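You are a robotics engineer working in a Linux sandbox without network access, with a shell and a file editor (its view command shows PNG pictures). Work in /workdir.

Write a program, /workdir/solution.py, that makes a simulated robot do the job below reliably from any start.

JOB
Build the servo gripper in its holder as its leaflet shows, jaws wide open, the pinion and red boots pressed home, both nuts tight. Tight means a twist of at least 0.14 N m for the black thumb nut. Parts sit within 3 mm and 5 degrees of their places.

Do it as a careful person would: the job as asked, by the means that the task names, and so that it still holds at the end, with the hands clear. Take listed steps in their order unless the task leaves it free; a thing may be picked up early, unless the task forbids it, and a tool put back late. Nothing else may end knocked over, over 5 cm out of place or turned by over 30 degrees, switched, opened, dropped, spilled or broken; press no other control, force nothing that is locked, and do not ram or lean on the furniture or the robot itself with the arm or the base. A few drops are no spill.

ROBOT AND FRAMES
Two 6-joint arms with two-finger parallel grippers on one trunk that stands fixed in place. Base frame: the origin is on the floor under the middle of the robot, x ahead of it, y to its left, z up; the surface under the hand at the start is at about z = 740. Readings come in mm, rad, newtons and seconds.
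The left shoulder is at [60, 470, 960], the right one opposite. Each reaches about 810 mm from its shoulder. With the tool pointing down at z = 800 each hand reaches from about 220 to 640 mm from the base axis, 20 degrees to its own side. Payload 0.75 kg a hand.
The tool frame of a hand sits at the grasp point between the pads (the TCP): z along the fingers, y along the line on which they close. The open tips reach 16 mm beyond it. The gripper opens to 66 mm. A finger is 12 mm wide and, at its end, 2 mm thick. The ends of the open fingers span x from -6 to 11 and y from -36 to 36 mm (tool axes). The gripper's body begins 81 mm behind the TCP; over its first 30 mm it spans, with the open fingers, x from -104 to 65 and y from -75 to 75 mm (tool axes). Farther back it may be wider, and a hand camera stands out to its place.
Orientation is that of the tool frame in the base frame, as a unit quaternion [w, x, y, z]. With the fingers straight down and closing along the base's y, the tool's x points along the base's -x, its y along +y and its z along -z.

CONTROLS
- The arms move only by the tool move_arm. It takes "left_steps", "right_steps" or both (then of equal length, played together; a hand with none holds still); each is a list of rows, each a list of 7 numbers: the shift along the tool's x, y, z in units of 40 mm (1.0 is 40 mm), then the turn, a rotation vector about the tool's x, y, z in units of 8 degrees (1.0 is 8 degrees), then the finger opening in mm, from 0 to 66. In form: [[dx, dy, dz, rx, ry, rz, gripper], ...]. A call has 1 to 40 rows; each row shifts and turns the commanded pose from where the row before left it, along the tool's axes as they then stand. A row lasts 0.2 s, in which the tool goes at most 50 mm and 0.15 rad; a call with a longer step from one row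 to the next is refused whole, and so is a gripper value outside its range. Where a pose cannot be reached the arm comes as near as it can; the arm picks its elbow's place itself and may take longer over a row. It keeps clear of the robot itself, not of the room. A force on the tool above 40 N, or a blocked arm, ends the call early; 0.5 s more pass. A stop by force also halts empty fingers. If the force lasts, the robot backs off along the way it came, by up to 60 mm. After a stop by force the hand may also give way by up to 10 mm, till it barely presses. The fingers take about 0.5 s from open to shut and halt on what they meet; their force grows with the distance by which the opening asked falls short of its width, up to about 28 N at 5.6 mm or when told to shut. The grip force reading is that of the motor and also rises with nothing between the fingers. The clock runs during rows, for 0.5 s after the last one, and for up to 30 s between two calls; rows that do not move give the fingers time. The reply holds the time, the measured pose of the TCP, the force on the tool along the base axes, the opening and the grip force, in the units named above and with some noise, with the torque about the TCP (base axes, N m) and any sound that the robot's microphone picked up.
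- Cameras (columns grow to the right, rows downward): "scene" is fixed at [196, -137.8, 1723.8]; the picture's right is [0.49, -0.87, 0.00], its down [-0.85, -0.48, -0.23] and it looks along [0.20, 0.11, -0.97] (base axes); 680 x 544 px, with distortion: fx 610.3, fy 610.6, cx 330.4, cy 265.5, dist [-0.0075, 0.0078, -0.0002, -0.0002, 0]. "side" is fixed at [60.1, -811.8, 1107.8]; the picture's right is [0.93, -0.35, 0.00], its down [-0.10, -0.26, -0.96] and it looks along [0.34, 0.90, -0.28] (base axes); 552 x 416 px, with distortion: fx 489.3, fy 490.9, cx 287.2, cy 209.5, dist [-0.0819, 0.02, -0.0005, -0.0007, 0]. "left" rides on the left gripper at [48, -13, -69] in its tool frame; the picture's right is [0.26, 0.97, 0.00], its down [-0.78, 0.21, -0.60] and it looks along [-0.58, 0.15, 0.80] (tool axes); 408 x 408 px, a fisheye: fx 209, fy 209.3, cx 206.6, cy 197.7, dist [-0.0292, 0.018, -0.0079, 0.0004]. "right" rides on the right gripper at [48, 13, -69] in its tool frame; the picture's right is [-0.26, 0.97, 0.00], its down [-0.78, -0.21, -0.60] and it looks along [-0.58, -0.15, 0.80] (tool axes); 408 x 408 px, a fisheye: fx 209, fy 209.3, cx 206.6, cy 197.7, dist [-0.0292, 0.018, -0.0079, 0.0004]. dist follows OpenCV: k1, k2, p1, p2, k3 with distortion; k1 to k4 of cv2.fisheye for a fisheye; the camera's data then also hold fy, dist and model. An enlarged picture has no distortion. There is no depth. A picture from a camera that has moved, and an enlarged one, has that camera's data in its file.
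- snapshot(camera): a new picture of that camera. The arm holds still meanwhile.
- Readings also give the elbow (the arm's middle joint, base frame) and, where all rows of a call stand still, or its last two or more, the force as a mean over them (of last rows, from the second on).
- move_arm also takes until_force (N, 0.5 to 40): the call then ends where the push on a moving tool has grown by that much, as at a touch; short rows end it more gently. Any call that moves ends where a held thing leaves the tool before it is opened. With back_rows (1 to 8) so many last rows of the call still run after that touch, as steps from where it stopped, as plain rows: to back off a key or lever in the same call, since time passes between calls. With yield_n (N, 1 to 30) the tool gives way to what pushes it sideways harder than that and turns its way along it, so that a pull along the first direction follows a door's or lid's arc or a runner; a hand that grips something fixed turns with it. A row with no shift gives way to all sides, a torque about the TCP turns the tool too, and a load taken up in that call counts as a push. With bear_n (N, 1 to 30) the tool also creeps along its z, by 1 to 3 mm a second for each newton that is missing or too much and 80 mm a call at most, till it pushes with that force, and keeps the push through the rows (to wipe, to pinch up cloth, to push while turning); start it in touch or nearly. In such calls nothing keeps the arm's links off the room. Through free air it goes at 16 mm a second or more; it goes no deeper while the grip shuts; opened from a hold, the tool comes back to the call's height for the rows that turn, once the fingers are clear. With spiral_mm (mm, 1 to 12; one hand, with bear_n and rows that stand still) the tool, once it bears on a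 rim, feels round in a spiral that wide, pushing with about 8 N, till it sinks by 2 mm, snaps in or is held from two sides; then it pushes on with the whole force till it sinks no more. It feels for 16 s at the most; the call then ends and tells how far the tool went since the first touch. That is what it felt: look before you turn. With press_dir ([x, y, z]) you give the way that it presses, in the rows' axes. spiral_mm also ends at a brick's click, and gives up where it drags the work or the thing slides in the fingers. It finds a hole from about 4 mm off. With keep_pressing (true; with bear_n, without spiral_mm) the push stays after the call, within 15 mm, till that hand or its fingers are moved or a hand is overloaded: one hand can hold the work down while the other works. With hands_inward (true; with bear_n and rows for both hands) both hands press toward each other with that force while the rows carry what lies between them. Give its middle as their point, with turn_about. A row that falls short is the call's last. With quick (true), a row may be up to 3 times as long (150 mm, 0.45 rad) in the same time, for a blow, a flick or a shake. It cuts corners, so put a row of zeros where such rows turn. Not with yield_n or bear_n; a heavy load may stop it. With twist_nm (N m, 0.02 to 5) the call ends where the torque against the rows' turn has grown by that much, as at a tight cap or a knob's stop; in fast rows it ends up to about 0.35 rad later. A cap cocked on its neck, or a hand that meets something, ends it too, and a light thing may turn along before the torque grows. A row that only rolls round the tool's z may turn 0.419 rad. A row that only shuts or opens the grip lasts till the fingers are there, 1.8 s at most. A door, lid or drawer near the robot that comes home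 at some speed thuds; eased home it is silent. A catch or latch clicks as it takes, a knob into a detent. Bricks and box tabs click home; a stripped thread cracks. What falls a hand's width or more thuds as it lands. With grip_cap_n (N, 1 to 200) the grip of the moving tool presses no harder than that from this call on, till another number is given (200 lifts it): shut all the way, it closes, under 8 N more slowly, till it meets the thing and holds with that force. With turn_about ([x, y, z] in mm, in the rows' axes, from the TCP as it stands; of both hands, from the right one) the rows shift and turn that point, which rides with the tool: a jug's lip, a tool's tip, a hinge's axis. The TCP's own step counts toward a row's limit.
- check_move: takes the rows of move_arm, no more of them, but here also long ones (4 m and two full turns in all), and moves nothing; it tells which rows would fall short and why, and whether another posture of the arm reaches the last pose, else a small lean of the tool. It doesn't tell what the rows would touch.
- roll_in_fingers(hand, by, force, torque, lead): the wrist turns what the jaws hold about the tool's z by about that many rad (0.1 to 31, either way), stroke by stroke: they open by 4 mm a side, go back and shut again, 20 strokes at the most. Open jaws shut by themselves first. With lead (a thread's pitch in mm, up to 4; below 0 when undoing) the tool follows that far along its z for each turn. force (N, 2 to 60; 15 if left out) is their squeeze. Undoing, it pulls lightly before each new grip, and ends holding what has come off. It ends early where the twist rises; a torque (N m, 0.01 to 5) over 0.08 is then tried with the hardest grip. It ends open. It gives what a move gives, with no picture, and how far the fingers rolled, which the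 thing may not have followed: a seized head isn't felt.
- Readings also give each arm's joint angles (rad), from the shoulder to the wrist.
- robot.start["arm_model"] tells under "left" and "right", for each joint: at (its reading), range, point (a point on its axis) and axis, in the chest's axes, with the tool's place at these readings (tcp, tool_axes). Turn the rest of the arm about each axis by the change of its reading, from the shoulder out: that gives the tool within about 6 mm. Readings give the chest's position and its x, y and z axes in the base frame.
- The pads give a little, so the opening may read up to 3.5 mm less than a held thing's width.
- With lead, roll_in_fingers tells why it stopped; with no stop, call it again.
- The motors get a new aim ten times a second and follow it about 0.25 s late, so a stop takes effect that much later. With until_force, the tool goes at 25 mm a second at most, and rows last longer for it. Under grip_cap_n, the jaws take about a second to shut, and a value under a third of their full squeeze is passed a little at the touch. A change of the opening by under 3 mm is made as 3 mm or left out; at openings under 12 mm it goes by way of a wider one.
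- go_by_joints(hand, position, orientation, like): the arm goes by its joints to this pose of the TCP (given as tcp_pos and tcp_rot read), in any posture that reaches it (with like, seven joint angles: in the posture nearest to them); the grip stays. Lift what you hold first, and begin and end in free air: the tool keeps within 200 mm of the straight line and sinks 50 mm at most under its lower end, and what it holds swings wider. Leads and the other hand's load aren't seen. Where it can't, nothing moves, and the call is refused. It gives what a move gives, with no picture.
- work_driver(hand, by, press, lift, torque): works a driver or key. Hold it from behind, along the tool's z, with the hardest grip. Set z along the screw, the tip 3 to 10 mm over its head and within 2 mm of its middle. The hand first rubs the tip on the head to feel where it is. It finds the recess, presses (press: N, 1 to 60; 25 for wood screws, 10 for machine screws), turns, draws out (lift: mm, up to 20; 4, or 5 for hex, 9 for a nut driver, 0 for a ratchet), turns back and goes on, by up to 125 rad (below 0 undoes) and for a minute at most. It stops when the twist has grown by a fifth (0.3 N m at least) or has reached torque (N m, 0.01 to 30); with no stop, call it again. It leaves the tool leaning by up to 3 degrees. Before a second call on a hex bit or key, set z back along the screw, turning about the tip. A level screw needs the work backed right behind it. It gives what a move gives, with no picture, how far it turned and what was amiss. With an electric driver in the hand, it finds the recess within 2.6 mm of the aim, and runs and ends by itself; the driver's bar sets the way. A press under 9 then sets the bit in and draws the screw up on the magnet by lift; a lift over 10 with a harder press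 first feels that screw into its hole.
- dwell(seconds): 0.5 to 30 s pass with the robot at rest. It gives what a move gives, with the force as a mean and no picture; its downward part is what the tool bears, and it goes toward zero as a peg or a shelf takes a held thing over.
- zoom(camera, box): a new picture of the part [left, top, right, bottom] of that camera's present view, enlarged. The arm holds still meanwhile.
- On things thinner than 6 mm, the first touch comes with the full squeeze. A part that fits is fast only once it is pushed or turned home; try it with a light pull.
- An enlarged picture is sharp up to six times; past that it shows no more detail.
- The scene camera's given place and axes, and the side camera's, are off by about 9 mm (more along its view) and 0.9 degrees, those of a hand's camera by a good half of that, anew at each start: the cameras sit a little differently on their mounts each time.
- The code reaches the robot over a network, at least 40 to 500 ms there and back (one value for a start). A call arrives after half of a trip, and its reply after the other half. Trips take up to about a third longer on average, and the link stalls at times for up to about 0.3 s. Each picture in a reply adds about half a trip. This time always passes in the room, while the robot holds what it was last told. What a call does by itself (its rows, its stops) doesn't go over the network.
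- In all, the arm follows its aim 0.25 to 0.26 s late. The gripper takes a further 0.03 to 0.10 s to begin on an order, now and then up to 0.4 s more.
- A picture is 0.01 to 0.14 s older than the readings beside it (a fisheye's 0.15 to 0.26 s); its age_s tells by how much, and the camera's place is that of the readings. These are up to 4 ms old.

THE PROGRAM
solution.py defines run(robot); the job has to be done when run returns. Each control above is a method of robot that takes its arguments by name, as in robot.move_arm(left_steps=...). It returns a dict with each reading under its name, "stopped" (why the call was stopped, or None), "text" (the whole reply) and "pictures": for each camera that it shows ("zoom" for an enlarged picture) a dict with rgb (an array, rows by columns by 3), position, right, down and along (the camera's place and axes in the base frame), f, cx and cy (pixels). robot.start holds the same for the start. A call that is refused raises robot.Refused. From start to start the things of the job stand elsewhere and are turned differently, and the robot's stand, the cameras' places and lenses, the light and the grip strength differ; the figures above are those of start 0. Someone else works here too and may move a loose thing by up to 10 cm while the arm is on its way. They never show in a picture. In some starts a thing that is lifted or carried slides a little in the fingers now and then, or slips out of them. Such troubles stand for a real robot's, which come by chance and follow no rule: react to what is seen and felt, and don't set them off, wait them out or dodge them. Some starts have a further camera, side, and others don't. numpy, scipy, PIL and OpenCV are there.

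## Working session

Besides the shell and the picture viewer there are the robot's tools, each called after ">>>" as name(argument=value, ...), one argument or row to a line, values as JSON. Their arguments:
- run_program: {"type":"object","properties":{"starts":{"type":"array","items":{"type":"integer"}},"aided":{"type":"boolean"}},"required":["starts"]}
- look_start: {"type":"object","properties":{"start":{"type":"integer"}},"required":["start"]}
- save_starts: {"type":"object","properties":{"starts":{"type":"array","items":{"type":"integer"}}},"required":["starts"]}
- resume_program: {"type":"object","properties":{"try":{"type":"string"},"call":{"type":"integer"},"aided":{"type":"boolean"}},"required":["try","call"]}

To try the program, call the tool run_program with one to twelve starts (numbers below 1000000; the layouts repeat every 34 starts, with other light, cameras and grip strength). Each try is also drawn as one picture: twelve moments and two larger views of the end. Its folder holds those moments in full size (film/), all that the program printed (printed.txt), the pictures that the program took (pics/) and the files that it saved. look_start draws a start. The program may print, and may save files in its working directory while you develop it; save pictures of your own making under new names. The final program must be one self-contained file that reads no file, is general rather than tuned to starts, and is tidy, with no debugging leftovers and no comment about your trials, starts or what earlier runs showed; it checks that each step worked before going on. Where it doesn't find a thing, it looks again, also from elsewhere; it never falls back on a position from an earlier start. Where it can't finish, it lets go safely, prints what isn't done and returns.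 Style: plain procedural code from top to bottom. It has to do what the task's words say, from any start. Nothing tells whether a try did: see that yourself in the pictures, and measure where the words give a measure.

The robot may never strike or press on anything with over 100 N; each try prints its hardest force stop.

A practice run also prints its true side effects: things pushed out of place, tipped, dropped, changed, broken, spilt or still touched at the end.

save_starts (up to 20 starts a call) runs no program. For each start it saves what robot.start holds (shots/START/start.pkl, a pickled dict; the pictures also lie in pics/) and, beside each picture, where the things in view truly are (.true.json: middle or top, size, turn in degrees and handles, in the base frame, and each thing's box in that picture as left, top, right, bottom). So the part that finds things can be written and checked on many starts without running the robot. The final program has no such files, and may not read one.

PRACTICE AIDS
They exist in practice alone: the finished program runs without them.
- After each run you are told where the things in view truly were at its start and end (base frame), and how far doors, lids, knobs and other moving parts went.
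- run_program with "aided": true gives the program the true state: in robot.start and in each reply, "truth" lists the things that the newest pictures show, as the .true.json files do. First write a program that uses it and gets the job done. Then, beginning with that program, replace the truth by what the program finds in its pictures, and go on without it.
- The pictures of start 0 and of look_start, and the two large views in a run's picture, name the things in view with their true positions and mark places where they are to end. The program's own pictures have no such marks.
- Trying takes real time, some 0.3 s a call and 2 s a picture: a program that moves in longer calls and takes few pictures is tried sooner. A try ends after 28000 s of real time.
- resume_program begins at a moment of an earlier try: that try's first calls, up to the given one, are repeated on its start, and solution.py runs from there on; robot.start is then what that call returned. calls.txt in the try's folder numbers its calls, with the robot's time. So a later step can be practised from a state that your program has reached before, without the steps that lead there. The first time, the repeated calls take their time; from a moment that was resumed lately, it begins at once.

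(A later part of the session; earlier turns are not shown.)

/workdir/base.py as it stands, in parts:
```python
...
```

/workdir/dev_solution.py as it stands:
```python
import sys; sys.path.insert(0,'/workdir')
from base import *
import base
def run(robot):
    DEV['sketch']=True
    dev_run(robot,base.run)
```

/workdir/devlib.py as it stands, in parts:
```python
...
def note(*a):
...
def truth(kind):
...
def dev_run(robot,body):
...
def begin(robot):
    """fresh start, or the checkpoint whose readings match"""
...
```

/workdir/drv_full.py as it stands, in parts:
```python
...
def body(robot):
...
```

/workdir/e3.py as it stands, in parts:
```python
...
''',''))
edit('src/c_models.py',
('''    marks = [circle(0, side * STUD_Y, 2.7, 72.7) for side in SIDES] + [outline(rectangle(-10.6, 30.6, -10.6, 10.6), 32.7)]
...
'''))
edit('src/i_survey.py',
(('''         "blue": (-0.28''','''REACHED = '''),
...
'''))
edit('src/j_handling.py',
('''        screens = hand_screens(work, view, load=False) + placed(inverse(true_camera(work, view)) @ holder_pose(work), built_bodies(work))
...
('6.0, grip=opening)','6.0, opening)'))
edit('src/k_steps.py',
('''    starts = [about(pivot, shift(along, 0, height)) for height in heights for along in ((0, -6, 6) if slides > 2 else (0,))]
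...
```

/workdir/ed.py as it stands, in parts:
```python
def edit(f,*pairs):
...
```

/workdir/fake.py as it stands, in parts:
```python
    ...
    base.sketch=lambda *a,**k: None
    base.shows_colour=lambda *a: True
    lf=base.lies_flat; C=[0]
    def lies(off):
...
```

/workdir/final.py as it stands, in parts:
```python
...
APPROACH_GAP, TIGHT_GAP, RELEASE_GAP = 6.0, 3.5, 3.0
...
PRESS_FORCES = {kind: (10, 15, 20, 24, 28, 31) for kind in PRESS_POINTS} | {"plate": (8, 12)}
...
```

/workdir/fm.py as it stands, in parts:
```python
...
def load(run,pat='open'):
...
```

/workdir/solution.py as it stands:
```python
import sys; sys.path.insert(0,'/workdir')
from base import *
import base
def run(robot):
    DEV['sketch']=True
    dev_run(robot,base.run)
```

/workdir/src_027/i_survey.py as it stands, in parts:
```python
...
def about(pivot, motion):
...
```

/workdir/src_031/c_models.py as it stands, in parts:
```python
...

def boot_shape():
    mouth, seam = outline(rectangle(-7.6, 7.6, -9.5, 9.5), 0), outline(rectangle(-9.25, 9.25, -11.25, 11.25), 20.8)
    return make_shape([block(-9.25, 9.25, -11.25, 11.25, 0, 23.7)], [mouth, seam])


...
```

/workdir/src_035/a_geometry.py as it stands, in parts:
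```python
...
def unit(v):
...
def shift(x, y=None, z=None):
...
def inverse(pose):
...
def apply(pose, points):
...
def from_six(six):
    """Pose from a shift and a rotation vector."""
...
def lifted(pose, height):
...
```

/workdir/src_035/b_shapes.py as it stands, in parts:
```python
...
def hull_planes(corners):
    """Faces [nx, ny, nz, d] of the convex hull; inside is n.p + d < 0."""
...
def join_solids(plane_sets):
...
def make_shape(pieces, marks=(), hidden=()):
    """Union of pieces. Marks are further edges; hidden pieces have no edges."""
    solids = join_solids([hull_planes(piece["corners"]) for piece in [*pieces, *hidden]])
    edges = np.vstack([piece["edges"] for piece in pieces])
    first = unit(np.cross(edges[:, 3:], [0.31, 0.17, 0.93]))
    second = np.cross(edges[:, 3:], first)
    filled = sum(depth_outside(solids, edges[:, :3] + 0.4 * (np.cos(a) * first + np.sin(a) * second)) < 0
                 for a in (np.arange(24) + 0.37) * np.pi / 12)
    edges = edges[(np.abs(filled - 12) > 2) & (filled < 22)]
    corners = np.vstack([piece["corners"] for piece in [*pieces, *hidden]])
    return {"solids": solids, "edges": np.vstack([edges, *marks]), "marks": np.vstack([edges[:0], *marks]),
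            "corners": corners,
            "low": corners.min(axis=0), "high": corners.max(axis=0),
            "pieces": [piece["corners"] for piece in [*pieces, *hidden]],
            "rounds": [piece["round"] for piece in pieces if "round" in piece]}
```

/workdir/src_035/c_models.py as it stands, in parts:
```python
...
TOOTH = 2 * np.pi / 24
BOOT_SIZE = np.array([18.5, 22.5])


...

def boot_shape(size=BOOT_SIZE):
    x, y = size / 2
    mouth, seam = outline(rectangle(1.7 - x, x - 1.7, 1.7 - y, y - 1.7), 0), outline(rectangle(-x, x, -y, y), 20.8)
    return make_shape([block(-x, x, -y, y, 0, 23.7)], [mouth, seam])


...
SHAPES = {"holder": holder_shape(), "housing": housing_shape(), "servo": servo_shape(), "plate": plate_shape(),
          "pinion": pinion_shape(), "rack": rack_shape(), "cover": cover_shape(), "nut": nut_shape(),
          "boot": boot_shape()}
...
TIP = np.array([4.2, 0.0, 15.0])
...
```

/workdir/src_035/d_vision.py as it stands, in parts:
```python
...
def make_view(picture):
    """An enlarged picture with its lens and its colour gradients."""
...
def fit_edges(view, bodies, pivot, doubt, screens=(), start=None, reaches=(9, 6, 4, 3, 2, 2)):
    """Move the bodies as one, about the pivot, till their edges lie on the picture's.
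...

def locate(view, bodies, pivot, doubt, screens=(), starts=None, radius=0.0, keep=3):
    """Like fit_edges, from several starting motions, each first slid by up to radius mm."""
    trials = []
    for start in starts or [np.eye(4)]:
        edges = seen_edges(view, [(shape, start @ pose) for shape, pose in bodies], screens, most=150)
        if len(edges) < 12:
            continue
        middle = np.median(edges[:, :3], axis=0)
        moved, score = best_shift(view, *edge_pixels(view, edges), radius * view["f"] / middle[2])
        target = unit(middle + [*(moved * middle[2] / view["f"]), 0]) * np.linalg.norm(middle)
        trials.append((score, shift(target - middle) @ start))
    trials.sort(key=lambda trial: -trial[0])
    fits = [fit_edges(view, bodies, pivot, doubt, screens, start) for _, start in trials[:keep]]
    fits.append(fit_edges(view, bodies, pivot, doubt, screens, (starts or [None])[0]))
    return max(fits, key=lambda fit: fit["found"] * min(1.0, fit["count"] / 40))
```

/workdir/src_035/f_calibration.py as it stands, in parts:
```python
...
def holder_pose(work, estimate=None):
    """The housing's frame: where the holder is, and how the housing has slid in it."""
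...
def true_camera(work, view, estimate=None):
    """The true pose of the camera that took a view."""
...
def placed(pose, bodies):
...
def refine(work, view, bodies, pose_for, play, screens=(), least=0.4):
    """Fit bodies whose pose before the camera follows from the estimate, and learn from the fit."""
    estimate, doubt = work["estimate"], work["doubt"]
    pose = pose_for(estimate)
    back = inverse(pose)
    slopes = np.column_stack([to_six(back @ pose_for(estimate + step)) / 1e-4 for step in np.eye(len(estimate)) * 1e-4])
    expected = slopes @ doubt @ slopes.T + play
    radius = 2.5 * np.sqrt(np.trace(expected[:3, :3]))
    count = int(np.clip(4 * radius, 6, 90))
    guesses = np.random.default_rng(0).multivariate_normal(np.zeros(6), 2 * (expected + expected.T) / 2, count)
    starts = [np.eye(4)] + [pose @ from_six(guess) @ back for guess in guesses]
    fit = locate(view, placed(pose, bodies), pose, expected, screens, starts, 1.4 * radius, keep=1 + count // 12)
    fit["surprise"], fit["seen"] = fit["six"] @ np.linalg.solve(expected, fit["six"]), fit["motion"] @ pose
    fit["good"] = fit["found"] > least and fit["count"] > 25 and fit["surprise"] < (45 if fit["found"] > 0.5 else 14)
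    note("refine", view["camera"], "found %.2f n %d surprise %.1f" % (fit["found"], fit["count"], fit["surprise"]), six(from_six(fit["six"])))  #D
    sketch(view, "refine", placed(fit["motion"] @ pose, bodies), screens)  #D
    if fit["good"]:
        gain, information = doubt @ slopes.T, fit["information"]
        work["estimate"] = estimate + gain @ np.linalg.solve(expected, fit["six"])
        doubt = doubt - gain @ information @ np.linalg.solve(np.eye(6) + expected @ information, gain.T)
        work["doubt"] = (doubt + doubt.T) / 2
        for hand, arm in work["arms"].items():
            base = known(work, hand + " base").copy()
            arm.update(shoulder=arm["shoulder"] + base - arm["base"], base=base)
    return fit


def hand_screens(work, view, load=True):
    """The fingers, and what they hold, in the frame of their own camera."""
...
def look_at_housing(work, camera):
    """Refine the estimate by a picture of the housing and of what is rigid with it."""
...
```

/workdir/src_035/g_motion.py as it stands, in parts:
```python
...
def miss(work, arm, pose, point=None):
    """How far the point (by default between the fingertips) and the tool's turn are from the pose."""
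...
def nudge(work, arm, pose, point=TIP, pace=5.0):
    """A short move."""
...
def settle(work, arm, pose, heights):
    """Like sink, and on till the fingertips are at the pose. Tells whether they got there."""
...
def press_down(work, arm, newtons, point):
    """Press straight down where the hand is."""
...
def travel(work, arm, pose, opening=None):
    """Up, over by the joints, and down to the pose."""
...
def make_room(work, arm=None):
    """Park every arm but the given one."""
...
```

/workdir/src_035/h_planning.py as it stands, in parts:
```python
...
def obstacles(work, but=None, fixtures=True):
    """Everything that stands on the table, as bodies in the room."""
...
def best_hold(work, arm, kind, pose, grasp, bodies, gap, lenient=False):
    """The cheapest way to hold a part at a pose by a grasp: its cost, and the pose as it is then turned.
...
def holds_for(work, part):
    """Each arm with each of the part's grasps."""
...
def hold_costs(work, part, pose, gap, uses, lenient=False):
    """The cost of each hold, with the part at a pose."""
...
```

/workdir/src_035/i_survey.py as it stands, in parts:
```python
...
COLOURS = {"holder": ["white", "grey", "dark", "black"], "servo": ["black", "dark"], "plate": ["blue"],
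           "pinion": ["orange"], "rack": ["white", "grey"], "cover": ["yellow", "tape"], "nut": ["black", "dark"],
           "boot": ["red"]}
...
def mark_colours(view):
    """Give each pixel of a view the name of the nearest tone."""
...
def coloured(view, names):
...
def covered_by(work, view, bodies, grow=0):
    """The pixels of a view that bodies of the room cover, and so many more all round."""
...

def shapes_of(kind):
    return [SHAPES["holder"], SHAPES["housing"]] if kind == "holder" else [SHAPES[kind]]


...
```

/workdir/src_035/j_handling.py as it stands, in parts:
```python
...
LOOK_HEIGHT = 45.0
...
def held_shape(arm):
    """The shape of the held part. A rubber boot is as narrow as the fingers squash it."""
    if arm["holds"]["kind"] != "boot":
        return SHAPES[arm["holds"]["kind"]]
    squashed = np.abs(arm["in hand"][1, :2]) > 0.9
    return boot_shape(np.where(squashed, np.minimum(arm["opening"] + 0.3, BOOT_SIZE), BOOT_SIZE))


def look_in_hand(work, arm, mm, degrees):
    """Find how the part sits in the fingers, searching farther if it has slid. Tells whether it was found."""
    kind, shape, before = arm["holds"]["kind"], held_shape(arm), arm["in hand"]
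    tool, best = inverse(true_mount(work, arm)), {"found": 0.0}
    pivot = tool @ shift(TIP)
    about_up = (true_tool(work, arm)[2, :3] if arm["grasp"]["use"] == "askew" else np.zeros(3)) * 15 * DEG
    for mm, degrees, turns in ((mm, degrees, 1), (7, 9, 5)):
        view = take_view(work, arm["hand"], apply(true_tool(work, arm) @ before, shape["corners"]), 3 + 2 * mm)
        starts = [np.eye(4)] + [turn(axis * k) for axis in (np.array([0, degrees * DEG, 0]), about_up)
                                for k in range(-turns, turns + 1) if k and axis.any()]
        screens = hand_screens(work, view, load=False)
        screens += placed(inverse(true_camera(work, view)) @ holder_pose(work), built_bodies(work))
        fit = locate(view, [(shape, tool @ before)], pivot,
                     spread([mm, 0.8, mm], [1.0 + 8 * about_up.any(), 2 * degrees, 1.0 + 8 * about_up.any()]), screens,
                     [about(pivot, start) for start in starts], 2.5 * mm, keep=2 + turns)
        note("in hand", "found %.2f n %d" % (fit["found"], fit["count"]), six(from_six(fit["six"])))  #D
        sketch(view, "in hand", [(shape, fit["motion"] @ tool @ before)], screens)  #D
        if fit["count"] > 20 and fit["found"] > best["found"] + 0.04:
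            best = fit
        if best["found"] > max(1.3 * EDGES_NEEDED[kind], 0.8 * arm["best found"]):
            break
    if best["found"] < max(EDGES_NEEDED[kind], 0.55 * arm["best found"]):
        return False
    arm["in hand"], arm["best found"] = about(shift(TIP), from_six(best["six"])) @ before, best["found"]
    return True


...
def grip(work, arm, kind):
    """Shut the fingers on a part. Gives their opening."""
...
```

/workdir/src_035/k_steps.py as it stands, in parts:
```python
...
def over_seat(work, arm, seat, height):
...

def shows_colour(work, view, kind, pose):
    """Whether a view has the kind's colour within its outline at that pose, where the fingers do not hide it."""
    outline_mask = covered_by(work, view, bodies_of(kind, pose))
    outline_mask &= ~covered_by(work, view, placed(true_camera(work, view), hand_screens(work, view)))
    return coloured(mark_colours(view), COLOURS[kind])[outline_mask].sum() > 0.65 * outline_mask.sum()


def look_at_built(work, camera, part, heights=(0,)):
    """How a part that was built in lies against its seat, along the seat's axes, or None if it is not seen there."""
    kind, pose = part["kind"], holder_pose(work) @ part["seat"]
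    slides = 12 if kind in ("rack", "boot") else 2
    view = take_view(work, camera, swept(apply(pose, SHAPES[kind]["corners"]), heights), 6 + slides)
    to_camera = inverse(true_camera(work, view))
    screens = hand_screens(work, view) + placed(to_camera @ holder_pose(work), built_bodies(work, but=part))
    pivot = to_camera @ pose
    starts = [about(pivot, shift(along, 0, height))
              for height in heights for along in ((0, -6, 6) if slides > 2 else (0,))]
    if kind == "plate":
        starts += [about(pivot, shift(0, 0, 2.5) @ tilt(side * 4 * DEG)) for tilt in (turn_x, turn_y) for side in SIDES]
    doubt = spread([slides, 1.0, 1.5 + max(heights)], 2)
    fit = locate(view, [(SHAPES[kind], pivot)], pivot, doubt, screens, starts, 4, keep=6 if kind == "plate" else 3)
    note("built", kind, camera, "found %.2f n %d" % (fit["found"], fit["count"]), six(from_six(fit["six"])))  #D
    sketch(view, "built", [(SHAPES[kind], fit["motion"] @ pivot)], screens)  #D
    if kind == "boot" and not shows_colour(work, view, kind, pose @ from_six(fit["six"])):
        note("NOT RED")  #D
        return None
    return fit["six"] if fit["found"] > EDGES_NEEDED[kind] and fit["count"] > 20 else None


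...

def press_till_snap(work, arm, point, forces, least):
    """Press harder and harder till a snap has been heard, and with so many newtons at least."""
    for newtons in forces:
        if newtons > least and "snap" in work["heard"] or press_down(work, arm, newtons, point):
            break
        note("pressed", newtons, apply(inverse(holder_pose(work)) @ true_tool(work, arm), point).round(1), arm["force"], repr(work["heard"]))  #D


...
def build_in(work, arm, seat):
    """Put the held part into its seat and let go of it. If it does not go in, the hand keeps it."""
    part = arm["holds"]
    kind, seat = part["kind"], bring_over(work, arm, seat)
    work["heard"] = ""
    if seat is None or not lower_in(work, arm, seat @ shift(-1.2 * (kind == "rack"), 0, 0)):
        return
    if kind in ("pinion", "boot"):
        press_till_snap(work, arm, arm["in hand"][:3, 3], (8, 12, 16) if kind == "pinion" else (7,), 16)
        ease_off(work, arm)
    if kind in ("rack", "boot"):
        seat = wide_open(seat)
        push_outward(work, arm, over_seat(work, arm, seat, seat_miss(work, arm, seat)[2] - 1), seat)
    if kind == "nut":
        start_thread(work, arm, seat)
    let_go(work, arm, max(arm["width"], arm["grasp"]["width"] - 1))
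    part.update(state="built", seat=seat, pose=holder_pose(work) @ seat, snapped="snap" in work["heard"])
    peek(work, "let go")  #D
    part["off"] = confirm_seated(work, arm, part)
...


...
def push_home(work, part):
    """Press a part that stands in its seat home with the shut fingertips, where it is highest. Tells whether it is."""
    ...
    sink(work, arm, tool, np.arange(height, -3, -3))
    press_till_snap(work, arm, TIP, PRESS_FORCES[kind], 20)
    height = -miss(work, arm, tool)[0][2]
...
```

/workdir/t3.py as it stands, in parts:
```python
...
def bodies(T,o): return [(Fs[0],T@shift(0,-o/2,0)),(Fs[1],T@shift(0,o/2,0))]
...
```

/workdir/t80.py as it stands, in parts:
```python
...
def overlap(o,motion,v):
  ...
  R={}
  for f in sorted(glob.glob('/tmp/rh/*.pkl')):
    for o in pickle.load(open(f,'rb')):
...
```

```bash
cd /workdir && cat > e4.py <<'E'
from ed import edit
edit('src/b_shapes.py',('''            "rounds": [piece["round"] for piece in pieces if "round" in piece]}
''','''            "rounds": [piece["round"] for piece in pieces if "round" in piece]}


def squashed(shape, across, width):
    """A convex shape that is pressed to a width along a direction."""
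    middle, squash = (shape["low"] + shape["high"]) / 2, np.eye(4)
    squash[:3, :3] -= max(1 - width / np.ptp(shape["corners"] @ across), 0) * np.outer(across, across)
    squash = about(shift(middle), squash)
    corners, edges = apply(squash, shape["corners"]), shape["edges"]
    return dict(shape, solids=join_solids([hull_planes(corners)]), corners=corners, pieces=[corners],
                edges=np.hstack([apply(squash, edges[:, :3]), unit(edges[:, 3:] @ squash[:3, :3])]))
'''))
edit('src/c_models.py',('BOOT_SIZE = np.array([18.5, 22.5])\n',''),('''def boot_shape(size=BOOT_SIZE):
    x, y = size / 2
''','''def boot_shape():
    x, y = 9.25, 11.25
'''))
edit('src/d_vision.py',('''def locate(view, bodies, pivot, doubt, screens=(), starts=None, radius=0.0, keep=3):
    """Like fit_edges, from several starting motions, each first slid by up to radius mm."""
''','''def locate(view, bodies, pivot, doubt, screens, starts, radius, keep, weigh=None):
    """Like fit_edges, from several starting motions, each first slid by up to radius mm.

    weigh, if given, tells from the bodies of a fit by what factor its share of found edges counts.
    """
'''),('for start in starts or [np.eye(4)]:','for start in starts:'),('''    fits.append(fit_edges(view, bodies, pivot, doubt, screens, (starts or [None])[0]))
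''','''    fits.append(fit_edges(view, bodies, pivot, doubt, screens, starts[0]))
    for fit in fits if weigh else ():
        fit["found"] *= weigh(placed(fit["motion"], bodies))
'''))
edit('src/i_survey.py',('''def shapes_of(kind):''','''def colour_weigher(work, view, part):
    """A boot has few edges, so a fit of one counts only as far as it covers the red in the view. See locate."""
    if part["kind"] != "boot":
        return None
    eye, red = true_camera(work, view), coloured(mark_colours(view), COLOURS["boot"])
    other = covered_by(work, view, [body for body in obstacles(work, but=part) if body[0] is SHAPES["boot"]], 5)
    in_sight = ~covered_by(work, view, placed(eye, hand_screens(work, view, load=False)), 3)

    def weigh(bodies):
        own = covered_by(work, view, placed(eye, bodies))
        match = np.sum(own & red & in_sight) / max(np.sum((own | red & ~other) & in_sight), 1)
        return min(1.0, match / 0.9) ** 4
    return weigh


def shapes_of(kind):'''))
edit('src/j_handling.py',(('    squashed = np.abs','\n\n\ndef look_in_hand'),'''    return squashed(SHAPES["boot"], arm["in hand"][1, :3], arm["opening"] + 0.3)'''),
('''2.5 * mm, keep=2 + turns)''','''2.5 * mm, 2 + turns,
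                     colour_weigher(work, view, arm["holds"]))'''))
edit('src/k_steps.py',(('def shows_colour','def look_at_built'),''),
('''screens, starts, 4, keep=6 if kind == "plate" else 3)''','''screens, starts, 4, 6 if kind == "plate" else 3,
                 colour_weigher(work, view, part))'''),
(('    if kind == "boot" and not shows_colour','    return fit["six"] if'),''),
('''def press_till_snap(work, arm, point, forces, least):
    """Press harder and harder till a snap has been heard, and with so many newtons at least."""
    for newtons in forces:
        if newtons > least and "snap" in work["heard"] or press_down(work, arm, newtons, point):
            break
''','''def press_till_snap(work, arm, home, point, forces, least):
    """Press harder and harder till a snap has been heard, and with so many newtons at least.

    It ends early where the point sinks past its place at the tool's home pose, and so has nothing under it.
    """
    for newtons in forces:
        if newtons > least and "snap" in work["heard"] or miss(work, arm, home, point)[0][2] > 4:
            break
        if press_down(work, arm, newtons, point):
            break
'''),
('''        press_till_snap(work, arm, arm["in hand"][:3, 3], (8, 12, 16) if kind == "pinion" else (7,), 16)
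''','''        forces = (8, 12, 16) if kind == "pinion" else (7,)
        press_till_snap(work, arm, over_seat(work, arm, seat, 0), arm["in hand"][:3, 3], forces, 16)
'''),
('press_till_snap(work, arm, TIP, PRESS','press_till_snap(work, arm, tool, TIP, PRESS'))
edit('src/f_calibration.py',('1.4 * radius, keep=1 + count // 12','1.4 * radius, 1 + count // 12'))
E
python3 e4.py && python3 build.py && python3 lint.py; grep -n "^def placed" -A3 src/*.py; sed -n '/^def look_in_hand/,/^def /p' src/j_handling.py | head -24; grep -h "pressed [0-9]* \[" runs/03[45]*/log.txt | awk '{gsub(/[\[\]]/,""); if ($7>40 && $7<50) printf "%.0f\n",$7}' | sort -n | uniq -c
```

```text
2746 lines; over 120: 0
unused top []
src/f_calibration.py:145:def placed(pose, bodies):
src/f_calibration.py-146-    return [(shape, pose @ own) for shape, own in bodies]
src/f_calibration.py-147-
src/f_calibration.py-148-
def look_in_hand(work, arm, mm, degrees):
    """Find how the part sits in the fingers, searching farther if it has slid. Tells whether it was found."""
    kind, shape, before = arm["holds"]["kind"], held_shape(arm), arm["in hand"]
    tool, best = inverse(true_mount(work, arm)), {"found": 0.0}
    pivot = tool @ shift(TIP)
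    about_up = (true_tool(work, arm)[2, :3] if arm["grasp"]["use"] == "askew" else np.zeros(3)) * 15 * DEG
    for mm, degrees, turns in ((mm, degrees, 1), (7, 9, 5)):
        view = take_view(work, arm["hand"], apply(true_tool(work, arm) @ before, shape["corners"]), 3 + 2 * mm)
        starts = [np.eye(4)] + [turn(axis * k) for axis in (np.array([0, degrees * DEG, 0]), about_up)
                                for k in range(-turns, turns + 1) if k and axis.any()]
        screens = hand_screens(work, view, load=False)
        screens += placed(inverse(true_camera(work, view)) @ holder_pose(work), built_bodies(work))
        fit = locate(view, [(shape, tool @ before)], pivot,
                     spread([mm, 0.8, mm], [1.0 + 8 * about_up.any(), 2 * degrees, 1.0 + 8 * about_up.any()]), screens,
                     [about(pivot, start) for start in starts], 2.5 * mm, 2 + turns,
                     colour_weigher(work, view, arm["holds"]))
        note("in hand", "found %.2f n %d" % (fit["found"], fit["count"]), six(from_six(fit["six"])))  #D
        sketch(view, "in hand", [(shape, fit["motion"] @ tool @ before)], screens)  #D
        if fit["count"] > 20 and fit["found"] > best["found"] + 0.04:
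            best = fit
        if best["found"] > max(1.3 * EDGES_NEEDED[kind], 0.8 * arm["best found"]):
            break
    if best["found"] < max(EDGES_NEEDED[kind], 0.55 * arm["best found"]):
        return False
      1 40
      1 41
     12 42
     10 43
     25 44
     17 45
      5 46
      2 47
```

```bash
cd /workdir && sed -i 's/miss(work, arm, home, point)\[0\]\[2\] > 4:/miss(work, arm, home, point)[0][2] > 7:/' src/k_steps.py && grep -n "def finger_bodies" -A5 src/*.py && cat > t84.py <<'E'
from t80 import *
ims=[]
for f in sorted(glob.glob('/tmp/rh/*.pkl')):
    for o in pickle.load(open(f,'rb')):
        if o['kind']!='boot': continue
        v=mark_colours(make_view(o['pic'])); bodies,pivot,doubt,screens,starts,radius,keep=o['args']
        op=np.linalg.norm(screens[0][1][:3,3]-screens[1][1][:3,3]); tool=pivot@shift(-TIP); ih=inverse(tool)@bodies[0][1]
        b=[(squashed(SHAPES['boot'],ih[1,:3],op+.3),bodies[0][1])]
        m=lambda bs: overlap(dict(o,args=(bs,pivot,doubt,screens)),np.eye(4),v)[0]
        fit=locate(v,b,pivot,doubt,screens,starts,radius,keep,lambda bs:min(1,m(bs)/.9)**4)
        d=six(inverse(o['fit']['motion']@pivot)@fit['motion']@pivot); mm=m(placed(fit['motion'],b))
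        if mm<.9 or np.abs(d).max()>1.5 or fit['found']<o['fit']['found']-.08:
            print(f[8:-4].replace('start',''),o['n'],o['use'],'op %.1f old %.2f new %.2f match %.2f'%(op,o['fit']['found'],fit['found'],mm),six(from_six(fit['six'])),d)
E
python3 t84.py
```

```text
src/c_models.py:132:def finger_bodies(tool, opening):
src/c_models.py-133-    return [(FINGERS[side], tool @ shift(0, side * opening / 2, 0)) for side in SIDES]
src/c_models.py-134-
src/c_models.py-135-
029_6 76 askew op 25.8 old 0.43 new 0.74 match 0.93 [-1.2  0.6 -0.5 -2.   3.6 -4.2] [-2.5  0.   2.6  1.3  3.8 -7.1]
029_6 79 askew op 25.8 old 0.57 new 0.62 match 0.96 [-1.5 -0.4 -0.3  0.6 -4.2 -6.2] [-1.  -1.2 -1.7  3.7 -7.7 -3.8]
029_6 848 build op 18.2 old 0.60 new 0.62 match 0.99 [-0.1  0.1  0.2 -0.1 -0.9 -0.1] [-0.3 -2.   0.6  0.  -1.2  0. ]
029_6 851 build op 18.2 old 0.59 new 0.62 match 0.98 [-0.1 -2.   0.4  0.  -0.4  0. ] [ 0.7 -2.  -2.5 -0.1  6.  -0. ]
029_6 858 build op 18.2 old 0.61 new 0.65 match 0.98 [ 0.6 -2.  -2.1 -0.1  5.1 -0. ] [-0. -2.  0. -0. -0. -0.]
029_6 929 build op 18.2 old 0.55 new 0.64 match 0.98 [-0.   0.1  0.5  0.4 -0.6  0.6] [-0.   2.1  0.1  1.  -0.   0.5]
029_6 932 build op 18.2 old 0.54 new 0.59 match 0.98 [ 0.2  2.1 -0.6 -0.5  0.8 -0. ] [-0.   2.1 -0.1  0.1 -0.   0.4]
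029_6 936 build op 18.2 old 0.54 new 0.63 match 0.99 [ 0.   1.9 -0.2  1.3  0.1  0.8] [-0.   2.   0.   1.2 -0.   0.7]
029_6 946 build op 22.0 old 0.58 new 0.49 match 0.98 [ 0.   1.7 -0.   1.5  0.1  0.7] [ 0.1 -0.4 -0.2  1.2  0.2  0.6]
029_6 992 move op 17.9 old 0.54 new 0.65 match 0.97 [ 0.6  0.2 -0.1 -0.8 -1.6 -0.2] [  5.3   0.    2.4  -0.7 -46.8  -0.6]
029_6 995 move op 17.9 old 0.53 new 0.06 match 0.56 [-0.3  0.5  4.9 -0.1  0.9  0.1] [ 0.7  0.4  2.   0.   0.8 -0. ]
029_6 998 move op 17.9 old 0.52 new 0.08 match 0.58 [ 0.3  0.3  1.2  0.1 -9.4 -0.1] [ 0.4  0.4  1.   0.1 -9.4 -0. ]
029_6 1024 build op 18.2 old 0.59 new 0.61 match 0.98 [ 0.3  0.2 -0.  -0.3 -0.7 -0.1] [-0.2 -2.   0.5  0.1 -1.2  0. ]
029_6 1027 build op 18.2 old 0.56 new 0.62 match 0.98 [-0.1 -2.1  0.3 -0.  -0.7 -0.1] [-0.1 -2.1  0.1 -0.2 -0.1 -0.1]
029_6 1031 build op 18.2 old 0.56 new 0.58 match 0.98 [ 0.1 -2.1 -0.2 -0.1  0.1 -0.1] [ 0.  -2.1 -0.  -0.  -0.  -0.1]
031_19 1263 build op 18.6 old 0.60 new 0.67 match 0.99 [-1.1  0.2  0.1  1.1  1.2  0.5] [ 0.   1.8 -0.  -0.3  0.  -0.1]
031_19 1266 build op 18.6 old 0.58 new 0.56 match 0.99 [ 0.5  2.1 -2.1 -0.5  4.5 -0.1] [ 0.5  2.1 -2.  -0.5  4.6 -0.1]
031_19 1270 build op 18.6 old 0.59 new 0.44 match 0.99 [-0.2  1.5  0.2 -0.5 -0.2 -0.3] [ 0.   1.6 -0.  -0.7  0.1 -0.4]
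031_19 1279 build op 22.2 old 0.32 new 0.29 match 0.88 [ 0.4  2.4  0.2 -0.7  5.5 -0.3] [-0.2  0.5  0.3  0.1  0.1 -0.1]
031_19 1280 build op 22.2 old 0.68 new 0.58 match 0.98 [ 2.9  2.3 -3.9 -0.5 15.9  0.2] [ 1.6  0.5 -3.   0.4  6.   0.7]
031_19 1327 move op 18.2 old 0.45 new 0.57 match 0.97 [ 1.   0.3 -0.6 -0.4  0.3  0.2] [ 0.4  2.  -1.4 -0.  -0.2  0.1]
031_19 1330 move op 18.2 old 0.46 new 0.55 match 0.97 [ 0.6  2.1 -1.7 -0.2 -0.4  0. ] [ 0.5  2.1 -2.3 -0.2  3.5  0. ]
031_19 1357 build op 18.1 old 0.58 new 0.58 match 0.98 [ 0.2  0.  -0.   0.2 -4.4  0.1] [-0.4 -1.9  1.   0.  -1.2  0.1]
031_19 1360 build op 18.1 old 0.52 new 0.54 match 0.93 [-0.  -2.2  0.3 -0.6  0.1 -0.1] [-0.  -2.2  0.  -0.7  0.1 -0.3]
031_19 1364 build op 18.1 old 0.51 new 0.56 match 0.94 [ 0.1 -2.3 -0.4 -0.7  0.1 -0.3] [ 0.  -2.2 -0.  -0.7  0.1 -0.3]
031_19 1371 build op 22.2 old 0.52 new 0.43 match 0.94 [ 0.  -0.7 -0.  -0.7  0.1 -0.4] [ 0.3  1.4 -0.7 -0.6  0.9 -0.4]
035_35 811 move op 18.6 old 0.49 new 0.45 match 0.98 [-0.3 -0.6 -0.6  0.4  0.8 -1.8] [ 0.1  2.  -0.3 -0.  -0.3 -1.4]
035_35 814 move op 18.6 old 0.49 new 0.54 match 0.94 [ 1.6  1.2 -3.9  1.1 -0.2 -0.7] [ 1.5  1.3 -4.  -0.2 -0.6 -0.3]
035_35 843 build op 18.6 old 0.64 new 0.55 match 0.99 [-0.   0.1  0.2  1.1 -0.2  0.8] [ 0.1 -0.1 -0.3  1.5  0.2  0.8]
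035_35 847 build op 18.6 old 0.62 new 0.53 match 0.98 [-0.1  0.2  0.   0.2  0.  -0. ] [ 0.   0.2 -0.1  0.   0.  -0.1]
035_35 853 build op 22.4 old 0.63 new 0.44 match 0.99 [ 0.2 -0.2 -0.6  1.4  0.4  0.6] [-0.1 -0.1  0.1  1.3 -0.   0.6]
035_35 858 build op 22.4 old 0.59 new 0.45 match 0.98 [-0.2 -0.1  0.5  1.4 -0.5  0.6] [-0.2 -0.1  0.6  1.4 -0.6  0.6]
035_35 905 move op 19.4 old 0.56 new 0.53 match 0.98 [ 0.   0.  -0.4  0.6 -0.   1. ] [ 0.   1.8 -0.1 -0.8  0.  -0.6]
035_35 908 move op 19.4 old 0.52 new 0.51 match 0.95 [ 1.6  2.1 -1.9  0.1  0.9 -0.3] [ 1.5  2.2 -1.9 -0.2  0.8 -0.4]
035_35 952 build op 22.0 old 0.62 new 0.54 match 0.99 [ 0.1 -0.2 -0.1 -0.1  0.1  0.2] [-0.  -0.2 -0.  -0.   0.   0. ]
035_35 956 build op 22.0 old 0.62 new 0.52 match 0.99 [-0.1 -0.1  0.1  0.  -0.1  0. ] [ 0.  -0.1  0.  -0.  -0.  -0. ]
035_40 92 askew op 25.4 old 0.26 new 0.58 match 0.98 [-0.3  0.1  0.3  0.3  0.3 -0.7] [ 0.6 -0.7  0.9  1.7  2.7  2. ]
035_40 93 askew op 25.4 old 0.37 new 0.63 match 0.91 [-0.3  0.2  0.3  0.1  0.1 -0.7] [ 2.8 -0.1 -4.  -6.   1.3 -4.2]
035_40 96 askew op 25.4 old 0.35 new 0.37 match 0.94 [ 2.4 -0.1 -2.7 -1.4  1.  -2.8] [ 1.9  0.3 -2.2 -0.5  1.5 -2.6]
035_40 97 askew op 25.4 old 0.41 new 0.48 match 0.96 [ 3.2 -0.2 -4.9 -4.9  1.  -2.7] [ 2.7 -1.3 -7.1 -1.8  3.7 -0.5]
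035_40 862 build op 22.2 old 0.56 new 0.43 match 0.99 [ 0.1 -0.1  0.1  0.5 -0.1  0.6] [-0.  -0.1  0.   0.4 -0.   0.4]
035_40 908 move op 17.6 old 0.46 new 0.52 match 0.96 [ 0.2  0.2 -1.1 -0.2 -0.8 -0.1] [-1.   0.   0.2 -0.1 -2.4 -0. ]
035_46 837 build op 18.0 old 0.61 new 0.65 match 0.96 [ 0.2 -0.1 -0.9 -0.  -3.9  0.3] [ -0.8  -0.1  -0.8  -0.2 -13.6   0. ]
035_48 702 build op 18.2 old 0.64 new 0.55 match 0.98 [ 0.3  0.2  0.9 -0.2  1.6 -0.1] [-0.2  0.2  0.4 -0.2 -0.6  0. ]
035_48 715 build op 22.1 old 0.64 new 0.44 match 0.99 [ 0.4 -0.2 -0.8  0.8  0.6  0.9] [ 0.2 -0.  -0.2  1.3  0.1  0.8]
035_48 720 build op 22.1 old 0.63 new 0.45 match 0.97 [ 0.5 -0.1 -0.5  1.2 -0.2  0.6] [ 0.4 -0.1 -0.5  1.3 -0.2  0.6]
035_48 764 move op 19.2 old 0.48 new 0.66 match 0.98 [-0.6  0.2 -0.3  1.5 -0.1 -0.1] [-0.1 -2.2  0.1  0.9 -0.1  0.2]
035_48 767 move op 19.2 old 0.56 new 0.73 match 0.98 [ 0.  -2.1 -0.1  0.3 -0.2  0.2] [ 0.  -2.1 -0.1  0.4 -0.   0.2]
035_69 868 move op 18.0 old 0.52 new 0.42 match 0.98 [ 1.2 -1.2 -2.5 -0.9 -4.1 -0.4] [ 1.3  1.7 -2.5 -1.2 -4.2 -0.4]
035_69 964 move op 19.6 old 0.26 new 0.18 match 0.84 [-2.  -0.  -1.5  1.3  1.5  0.4] [-0.7  1.7 -1.  -0.6 -0.1  0.4]
035_69 965 move op 19.6 old 0.51 new 0.66 match 0.97 [-4.8  0.1 -0.2  1.3  1.1 -0.6] [-0.1  2.   0.2  0.5  0.   0.1]
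035_69 968 move op 19.6 old 0.51 new 0.61 match 0.97 [ 0.3  2.1 -0.4  0.2  0.1 -0.1] [ 0.2  2.1 -0.3  0.1  0.2 -0.1]
035_71 770 build op 22.3 old 0.61 new 0.53 match 0.99 [ 0.2 -0.1 -0.5  0.6  0.4  0.1] [ 0.1 -0.1 -0.2  0.   0.4  0.1]
035_71 824 build op 18.0 old 0.51 new 0.43 match 0.98 [ 0.  -0.  -0.2 -0.3  0.6  0.7] [ 0.1  0.  -0.1 -0.4 -0.2  0.8]
035_71 825 build op 18.0 old 0.67 new 0.47 match 0.93 [ 0.5  0.1  1.3 -0.2 -6.8  0.9] [  3.5   1.6  -7.   -2.1 -51.6   0.9]
035_71 829 build op 18.0 old 0.41 new 0.08 match 0.59 [-1.8 -0.1 -0.8 -0.2 -1.3  0.1] [-0.  -0.2  0.  -0.   0.   0. ]
035_71 830 build op 18.0 old 0.62 new 0.51 match 0.93 [-14.6   1.6  -7.6  -0.   45.1  -0.2] [-8.6  0.1 -6.2  0.9 37.2  0.1]
035_71 839 build op 18.0 old 0.57 new 0.27 match 0.76 [ 0.1 -0.3 -0.5 -0.4 -0.  -0.3] [ 0.  -0.3 -0.1 -0.2 -0.   0. ]
035_71 845 build op 18.0 old 0.63 new 0.31 match 0.79 [-0.8 -0.3 -0.4 -0.5 -0.4  0.7] [-0.1 -0.4  0.4 -0.4  0.   0. ]
035_71 908 build op 14.8 old 0.52 new 0.47 match 0.98 [ 0.4 -0.1 -1.1  1.1  1.9  0.1] [ 0.5 -0.2 -1.5  0.7  2.1 -0.1]
035_71 920 build op 18.4 old 0.58 new 0.45 match 0.99 [ 0.5 -0.2 -1.3  1.5  1.9  0.1] [ 0.4 -0.1 -1.   1.1  1.4  0.2]
035_71 925 build op 18.4 old 0.58 new 0.47 match 0.99 [ 0.1 -0.  -0.3  1.1  0.4  0.2] [ 0.1 -0.  -0.2  1.1  0.4  0.3]
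035_74 74 askew op 25.7 old 0.44 new 0.67 match 0.98 [ 0.1  0.1 -0.7 -0.8 -0.3 -0.7] [-2.5 -0.1  0.9  4.3  0.1 -4.8]
035_74 77 askew op 25.7 old 0.57 new 0.57 match 0.97 [-2.   0.3 -1.1  0.6 -4.6 -5.8] [-1.3 -1.  -2.1  2.9 -8.2 -3.8]
035_74 822 build op 18.0 old 0.71 new 0.59 match 0.98 [ 0.9 -0.2 -1.8 -0.1  3.2 -0.1] [ 0.9 -0.2 -2.1 -0.1  3.6 -0.1]
035_74 826 build op 18.0 old 0.71 new 0.56 match 0.98 [ 0.  -0.3 -0.  -0.1  0.  -0.1] [ 0.  -0.2 -0.  -0.2 -0.1 -0.1]
035_74 888 move op 17.6 old 0.54 new 0.53 match 0.98 [ 0.4 -0.   0.5 -0.   5.9  0.3] [-1.6 -0.1  1.7 -1.   2.4 -0.2]
035_77 747 build op 20.0 old 0.67 new 0.54 match 0.95 [-0.1 -0.9  0.2  0.5 -0.2 -0.1] [  9.3  -0.1  11.1   1.2 -22.1   1. ]
035_77 753 build op 22.3 old 0.43 new 0.00 match 0.26 [-0.6 -0.9  1.6  0.1  1.5 -0.4] [-0.8 -1.   1.7 -0.2  1.4 -0. ]
035_77 754 build op 22.3 old 0.71 new 0.59 match 0.98 [  9.8   0.4   9.5   1.4 -20.8   0.6] [ -3.9  -0.5  -3.2   0.7 -31.    1.1]
035_77 789 build op 17.9 old 0.59 new 0.58 match 0.98 [ 1.1  0.2 -1.7  0.3 -4.1  0.1] [ 1.1  0.2 -1.8  0.1 -4.1 -0. ]
035_82 760 move op 18.8 old 0.53 new 0.67 match 0.97 [ 0.6  0.3 -0.6 -0.2  0.   1.3] [ -3.2   1.9   0.3   0.7 -17.4   1.6]
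035_82 763 move op 18.6 old 0.47 new 0.40 match 0.91 [-1.3  2.6  0.2 -0.3 -6.1  0.1] [-2.2  2.6  0.8 -0.3 -8.1  0.2]
035_82 766 move op 18.6 old 0.49 new 0.44 match 0.89 [-1.2  2.7  0.5 -0.2 -3.7  0.3] [-0.3  2.6  0.4 -0.2 -0.7  0.1]
035_82 769 move op 18.6 old 0.47 new 0.41 match 0.94 [-2.4  2.3 -1.3  0.3 -6.8  1.3] [-2.9  2.3 -0.7  0.3 -7.7  1.2]
035_84 805 build op 22.2 old 0.58 new 0.49 match 0.97 [-0.   0.4  0.1 -1.1  0.1 -0.5] [-0.   0.4  0.1  0.1 -0.   0. ]
035_84 859 build op 17.8 old 0.73 new 0.62 match 0.99 [ 0.8  0.4 -2.   0.1  3.4  0.1] [ 0.8  0.4 -2.1  0.2  3.7  0.1]
035_84 863 build op 17.8 old 0.71 new 0.60 match 0.98 [-0.1  0.3  0.1  0.4 -0.  -0. ] [-0.1  0.3  0.1  0.3  0.   0. ]
035_84 876 build op 22.2 old 0.67 new 0.58 match 0.99 [-0.   0.1  0.  -0.3 -0.1 -0.1] [-0.   0.1  0.  -0.2  0.  -0. ]
035_87 1315 build op 17.9 old 0.63 new 0.56 match 0.99 [-0.2 -0.1  0.6  0.1 -2.3 -0.1] [-0.1 -0.2  0.7  0.1 -2.  -0.3]
035_87 1319 build op 17.9 old 0.64 new 0.54 match 0.98 [-0.  -0.2 -0.   0.4 -0.1 -0. ] [-0.  -0.2  0.   0.4  0.1 -0.1]
035_87 1408 build op 17.9 old 0.61 new 0.51 match 0.93 [-0.4 -0.2 -1.7  0.  -6.2 -0.3] [-0.4 -0.2 -1.6 -0.1 -5.7 -0.3]
035_87 1412 build op 17.9 old 0.61 new 0.46 match 0.95 [ 0.  -0.2 -0.1 -0.1  0.1 -0.2] [ 0.  -0.2 -0.  -0.2  0.  -0.2]
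035_87 1420 build op 22.2 old 0.60 new 0.48 match 0.97 [-0.1 -0.3 -0.1  0.1 -0.8 -0.4] [-0.1 -0.3 -0.2 -0.  -1.1 -0. ]
035_87 1424 build op 22.2 old 0.57 new 0.47 match 0.98 [ 0.  -0.2 -0.2 -0.1 -0.3 -0.1] [-0.1 -0.2 -0.1 -0.1 -0.4 -0.1]
```

```bash
cd /workdir && python3 - <<'E'
from ed import edit
edit('src/j_handling.py',('''    return squashed(SHAPES["boot"], arm["in hand"][1, :3], arm["opening"] + 0.3)''','''    across = arm["in hand"][1, :3]
    return squashed(SHAPES["boot"], np.trunc(across / 0.9) if max(abs(across)) > 0.9 else across, arm["opening"] + 0.3)'''))
edit('t84.py',("ih[1,:3],op","np.trunc(ih[1,:3]/.9) if max(abs(ih[1,:3]))>.9 else ih[1,:3],op"),("if mm<.9 or np.abs(d).max()>1.5 or","if f[8:11]=='035' and o['use']=='build' and (mm<.9 or np.abs(d).max()>1.5 or"),("['found']-.08:","['found']-.08):"))
edit('fake.py',("    base.shows_colour=lambda *a: True\n",""))
E
python3 build.py; python3 t84.py
cat > exp_boot.py <<'E'
import sys; sys.path.insert(0,'/workdir')
from base import *
import base
def run(robot): dev_run(robot,body)
def body(robot):
    work=base.begin(robot)
    part=[p for p in work['parts'] if p['kind']=='boot'  and (holder_pose(work)@p['seat'])[1,3]>holder_pose(work)[1,3]][0]
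    note('before',truth('boot'))
    arms=work['arms']; ph=base.pressing_hand
    base.pressing_hand=lambda w,p,pt: ph(dict(w,arms={'left':arms['left']}),p,pt)
    part['snapped']=False
    base.PRESS_FORCES['boot']=(10,15,20,24,28)
    push_home(work,part); note('after',truth('boot'))
    arm=arms['left']
    holds, seated = holds_for(work, part), holder_pose(work) @ part["seat"]
    costs = hold_costs(work, part, seated, APPROACH_GAP - 1, ("build",)) + [grasp["cost"] for _, grasp in holds]
    arm, grasp = holds[np.argmin(costs)]
    pose = best_hold(work, arm, part["kind"], seated, grasp, obstacles(work, but=part), APPROACH_GAP - 1)[1]
    make_room(work, arm)
    travel(work, arm, lifted(pose @ grasp["pose"], LOOK_HEIGHT), 40)
    look_at_housing(work, arm["hand"])
    settle(work, arm, pose @ grasp["pose"], (24, 14, 5, 0)); arm['bound']=True
    grip(work,arm,'boot'); note('gripped',truth('boot'))
    for up in (2,4,6,9):
        nudge(work,arm,lifted(pose@grasp['pose'],up)); note('pull',up,arm['force'],miss(work,arm,pose@grasp['pose'])[0],truth('boot'),truth('holder'))
E
cp exp_boot.py solution.py
```

```text
2747 lines; over 120: 0
035_71 825 build op 18.0 old 0.67 new 0.53 match 0.93 [ 0.3  0.3  1.8 -0.  -6.7  1. ] [  3.    1.8  -6.9  -2.  -51.5   1.1]
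035_71 829 build op 18.0 old 0.41 new 0.08 match 0.60 [-1.8  0.2 -0.8 -0.  -1.2 -0. ] [ 0.   0.1  0.   0.1  0.  -0.2]
035_71 830 build op 18.0 old 0.62 new 0.52 match 0.97 [-13.2   1.8  -6.8  -0.3  35.7  -0.3] [-7.2  0.2 -5.2  0.7 27.8 -0.1]
035_71 839 build op 18.0 old 0.57 new 0.29 match 0.76 [ 0.1 -0.  -0.4 -0.2 -0.  -0.3] [-0.   0.   0.1  0.  -0.   0. ]
035_71 845 build op 18.0 old 0.63 new 0.37 match 0.79 [-0.6  0.1 -0.9 -0.1 -0.5  0.6] [ 0. -0. -0. -0.  0. -0.]
035_77 747 build op 20.0 old 0.67 new 0.52 match 0.91 [ 3.6 -0.7 -5.5 -0.2  1.1 -0.9] [ 14.8   0.3   7.1   0.7 -20.8   0.1]
035_77 753 build op 22.3 old 0.43 new 0.00 match 0.24 [-0.1  0.2  0.3  0.3  0.1 -0.4] [-0.2  0.1  0.4  0.   0.  -0. ]
035_77 754 build op 22.3 old 0.71 new 0.66 match 0.98 [  8.4   0.8  12.1   1.1 -23.4   0.6] [ -5.7  -0.1  -0.9   0.5 -33.6   1.1]
035_84 791 build op 18.1 old 0.65 new 0.67 match 0.98 [-0.8 -0.5  1.7  0.2 -1.5 -0. ] [-1.  -0.5  2.1  0.1 -1.9 -0.1]
```

>>> resume_program(
  try="035_start77",
  call=902,
  aided=true,
)

```text
start 77: the program ran to its end; ended at 1423 s after 29 calls; force stops 0; side effects: claw boot is still touched; picture: runs/036_start77/film.png
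truly, at the start (base frame, mm): gripper servo middle [579.0, -124.0, 761.0], turned -145.0 degrees; guide plate middle [544.0, 72.0, 746.0], turned 151.0 degrees; gripper cover middle [495.0, -210.0, 744.0], turned -172.0 degrees; rack jaw middle [375.0, -97.0, 765.0], turned -10.0 degrees; rack jaw middle [386.0, -223.0, 765.0], turned -54.0 degrees; pinion middle [279.0, 22.0, 752.0], turned 161.0 degrees; finger boot middle [350.0, -40.0, 749.0], turned -122.0 degrees; black thumb nut middle [302.0, -113.0, 748.0], turned 18.0 degrees; finger boot middle [337.0, 51.0, 749.0], turned 146.0 degrees; black thumb nut middle [255.0, -61.0, 748.0], turned 167.0 degrees; rover wheel middle [406.0, -405.0, 771.0], turned 0.0 degrees; yellow gear motor middle [405.0, -325.0, 751.0], turned -90.0 degrees; battery middle [328.0, -325.0, 747.0], turned -86.0 degrees; battery middle [286.0, -325.0, 747.0], turned -93.0 degrees; gripper housing middle [485.0, -55.0, 778.0], turned -90.0 degrees; bumper middle [303.0, -435.0, 749.0], turned -96.0 degrees
truly, at the end (base frame, mm): gripper servo middle [485.0, -65.0, 770.0], turned -90.0 degrees; guide plate middle [485.0, -55.0, 793.0], turned 90.0 degrees; gripper cover middle [484.0, -56.0, 803.0], turned 90.0 degrees; rack jaw middle [491.0, -69.0, 815.0], turned -90.0 degrees; rack jaw middle [479.0, -42.0, 816.0], turned 90.0 degrees; pinion middle [485.0, -56.0, 799.0], turned 76.0 degrees; finger boot middle [486.0, -95.0, 832.0], turned 90.0 degrees; black thumb nut middle [518.0, -56.0, 815.0], turned 130.0 degrees; finger boot middle [485.0, -17.0, 835.0], turned 90.0 degrees; black thumb nut middle [452.0, -56.0, 815.0], turned 97.0 degrees; gripper housing middle [485.0, -55.0, 779.0], turned -90.0 degrees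; leaflet middle [732.0, -64.0, 873.0], turned -87.0 degrees; yellow gear motor middle [405.0, -325.0, 751.0], turned -90.0 degrees; controller deck middle [546.0, -346.0, 750.0], turned -93.0 degrees; battery middle [328.0, -325.0, 747.0], turned -86.0 degrees; battery middle [286.0, -325.0, 747.0], turned -93.0 degrees
```

```bash
cd /workdir && cp dev_solution.py solution.py; cut -c1-260 runs/036_start77/log.txt | sed 's/(\[486.0, -9[45].0, 831.0\], 90.0, 0, \[819.0, 843.0\]),//'
```

```text
0 0 RESUMED /workdir/runs/035_start77/state_902.pkl
902 0 before [ ([485.0, -14.0, 833.0], 91.0, 0, [820.0, 845.0])]
903 1389 TRAVEL SHORT None (array([2.91, -3.42, 18.08]), array([-0.03, -0.02, 0.01]))
904 1389 refine left found 0.49 n 341 surprise 0.4 [-0.2 0.1 -0.2 -0.1 0. 0.1]
905 1389 built boot left found 0.67 n 156 [0.1 0.1 1.9 0.2 -0.3 -0.2]
906 1391 sink 15.904420613544577 [0.2 0.2 0.9] [-10. 13. 0.]
907 1392 sink 6.904420613544577 [-1.5 1.9 -3. ] [-2. 4. 4.]
908 1393 sink 1.904420613544577 [-0.3 -0. 0.3] [-10. 12. 1.]
909 1394 sink -1.095579386455423 [-0.4 -0.2 -2.6] [-10. 12. 3.]
910 1395 pressed 10 [-41. 0.8 106.7] [4. -3.9 16.8] ''
911 1396 pressed 15 [-41.3 0.8 106.6] [3.2 -4.2 22.1] ''
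912 1397 pressed 20 [-42.5 0.9 106.7] [-5. 5.9 25.9] ''
913 1398 pressed 24 [-43.7 0.9 106.6] [-5.4 6. 30.7] ''
914 1400 pressed 28 [-44.6 1.1 106.6] [-1.4 0.1 35.7] ''
917 1402 pushed 0.8400010548930368 '' [([485.0, -93.0, 831.0], 90.0, 0, [819.0, 843.0]), ([485.0, -14.0, 833.0], 90.0, 0, [820.0, 845.0])]
917 1402 after [([485.0, -93.0, 831.0], 90.0, 0, [819.0, 843.0]), ([485.0, -14.0, 833.0], 90.0, 0, [820.0, 845.0])]
919 1411 TRAVEL SHORT None (array([1.77, 3.25, 17.12]), array([0.03, -0.03, -0.01]))
920 1411 refine right found 0.43 n 275 surprise 0.3 [-0.3 -0.1 0. -0. 0.1 0.1]
921 1412 sink 24 [-1.9 -1.4 -2.9] [-3. -4. 2.]
922 1414 sink 14 [-1.5 -1.1 -1.6] [-3. -3. 3.]
923 1415 sink 5 [0.5 0. -0.5] [2. 0. 4.]
924 1416 sink 0 [1.7 0.9 3.2] [-8. -8. 2.]
925 1416 settle [-1.2 -0.6 1.4] [8. 5. -5.]
927 1420 gripped [([486.0, -93.0, 832.0], 90.0, 0, [820.0, 844.0]), ([487.0, -14.0, 833.0], 90.0, 2, [821.0, 845.0])]
928 1420 pull 2 [-0.4 -0.3 -0.3] [-0.26 0.52 -1.75] [([485.0, -93.0, 831.0], 90.0, 0, [819.0, 843.0]), ([485.0, -16.0, 833.0], 90.0, 2, [820.0, 845.0])] [([484.0, -55.0, 778.0], -90.0, 0, [744.0, 813.0])]
929 1421 pull 4 [11.7 8.6 0.5] [0.04 1.2 -2.6 ] [([486.0, -94.0, 832.0], 90.0, 0, [819.0, 844.0]), ([485.0, -17.0, 834.0], 90.0, 1, [821.0, 846.0])] [([485.0, -55.0, 779.0], -90.0, 0, [744.0, 813.0])]
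930 1422 pull 6 [15.5 13.3 -1.8] [-0.48 0.83 -2.92] [([486.0, -93.0, 832.0], 90.0, 1, [820.0, 844.0]), ([485.0, -16.0, 834.0], 90.0, 1, [822.0, 846.0])] [([485.0, -55.0, 779.0], -90.0, 1, [744.0, 814.0])]
931 1423 pull 9 [13.3 10.7 -8.3] [0.25 1.49 -3.52] [([486.0, -95.0, 832.0], 90.0, 1, [819.0, 844.0]), ([485.0, -17.0, 835.0], 90.0, 1, [822.0, 847.0])] [([485.0, -55.0, 779.0], -90.0, 1, [744.0, 814.0])]
931 1423 END cpu 4
```

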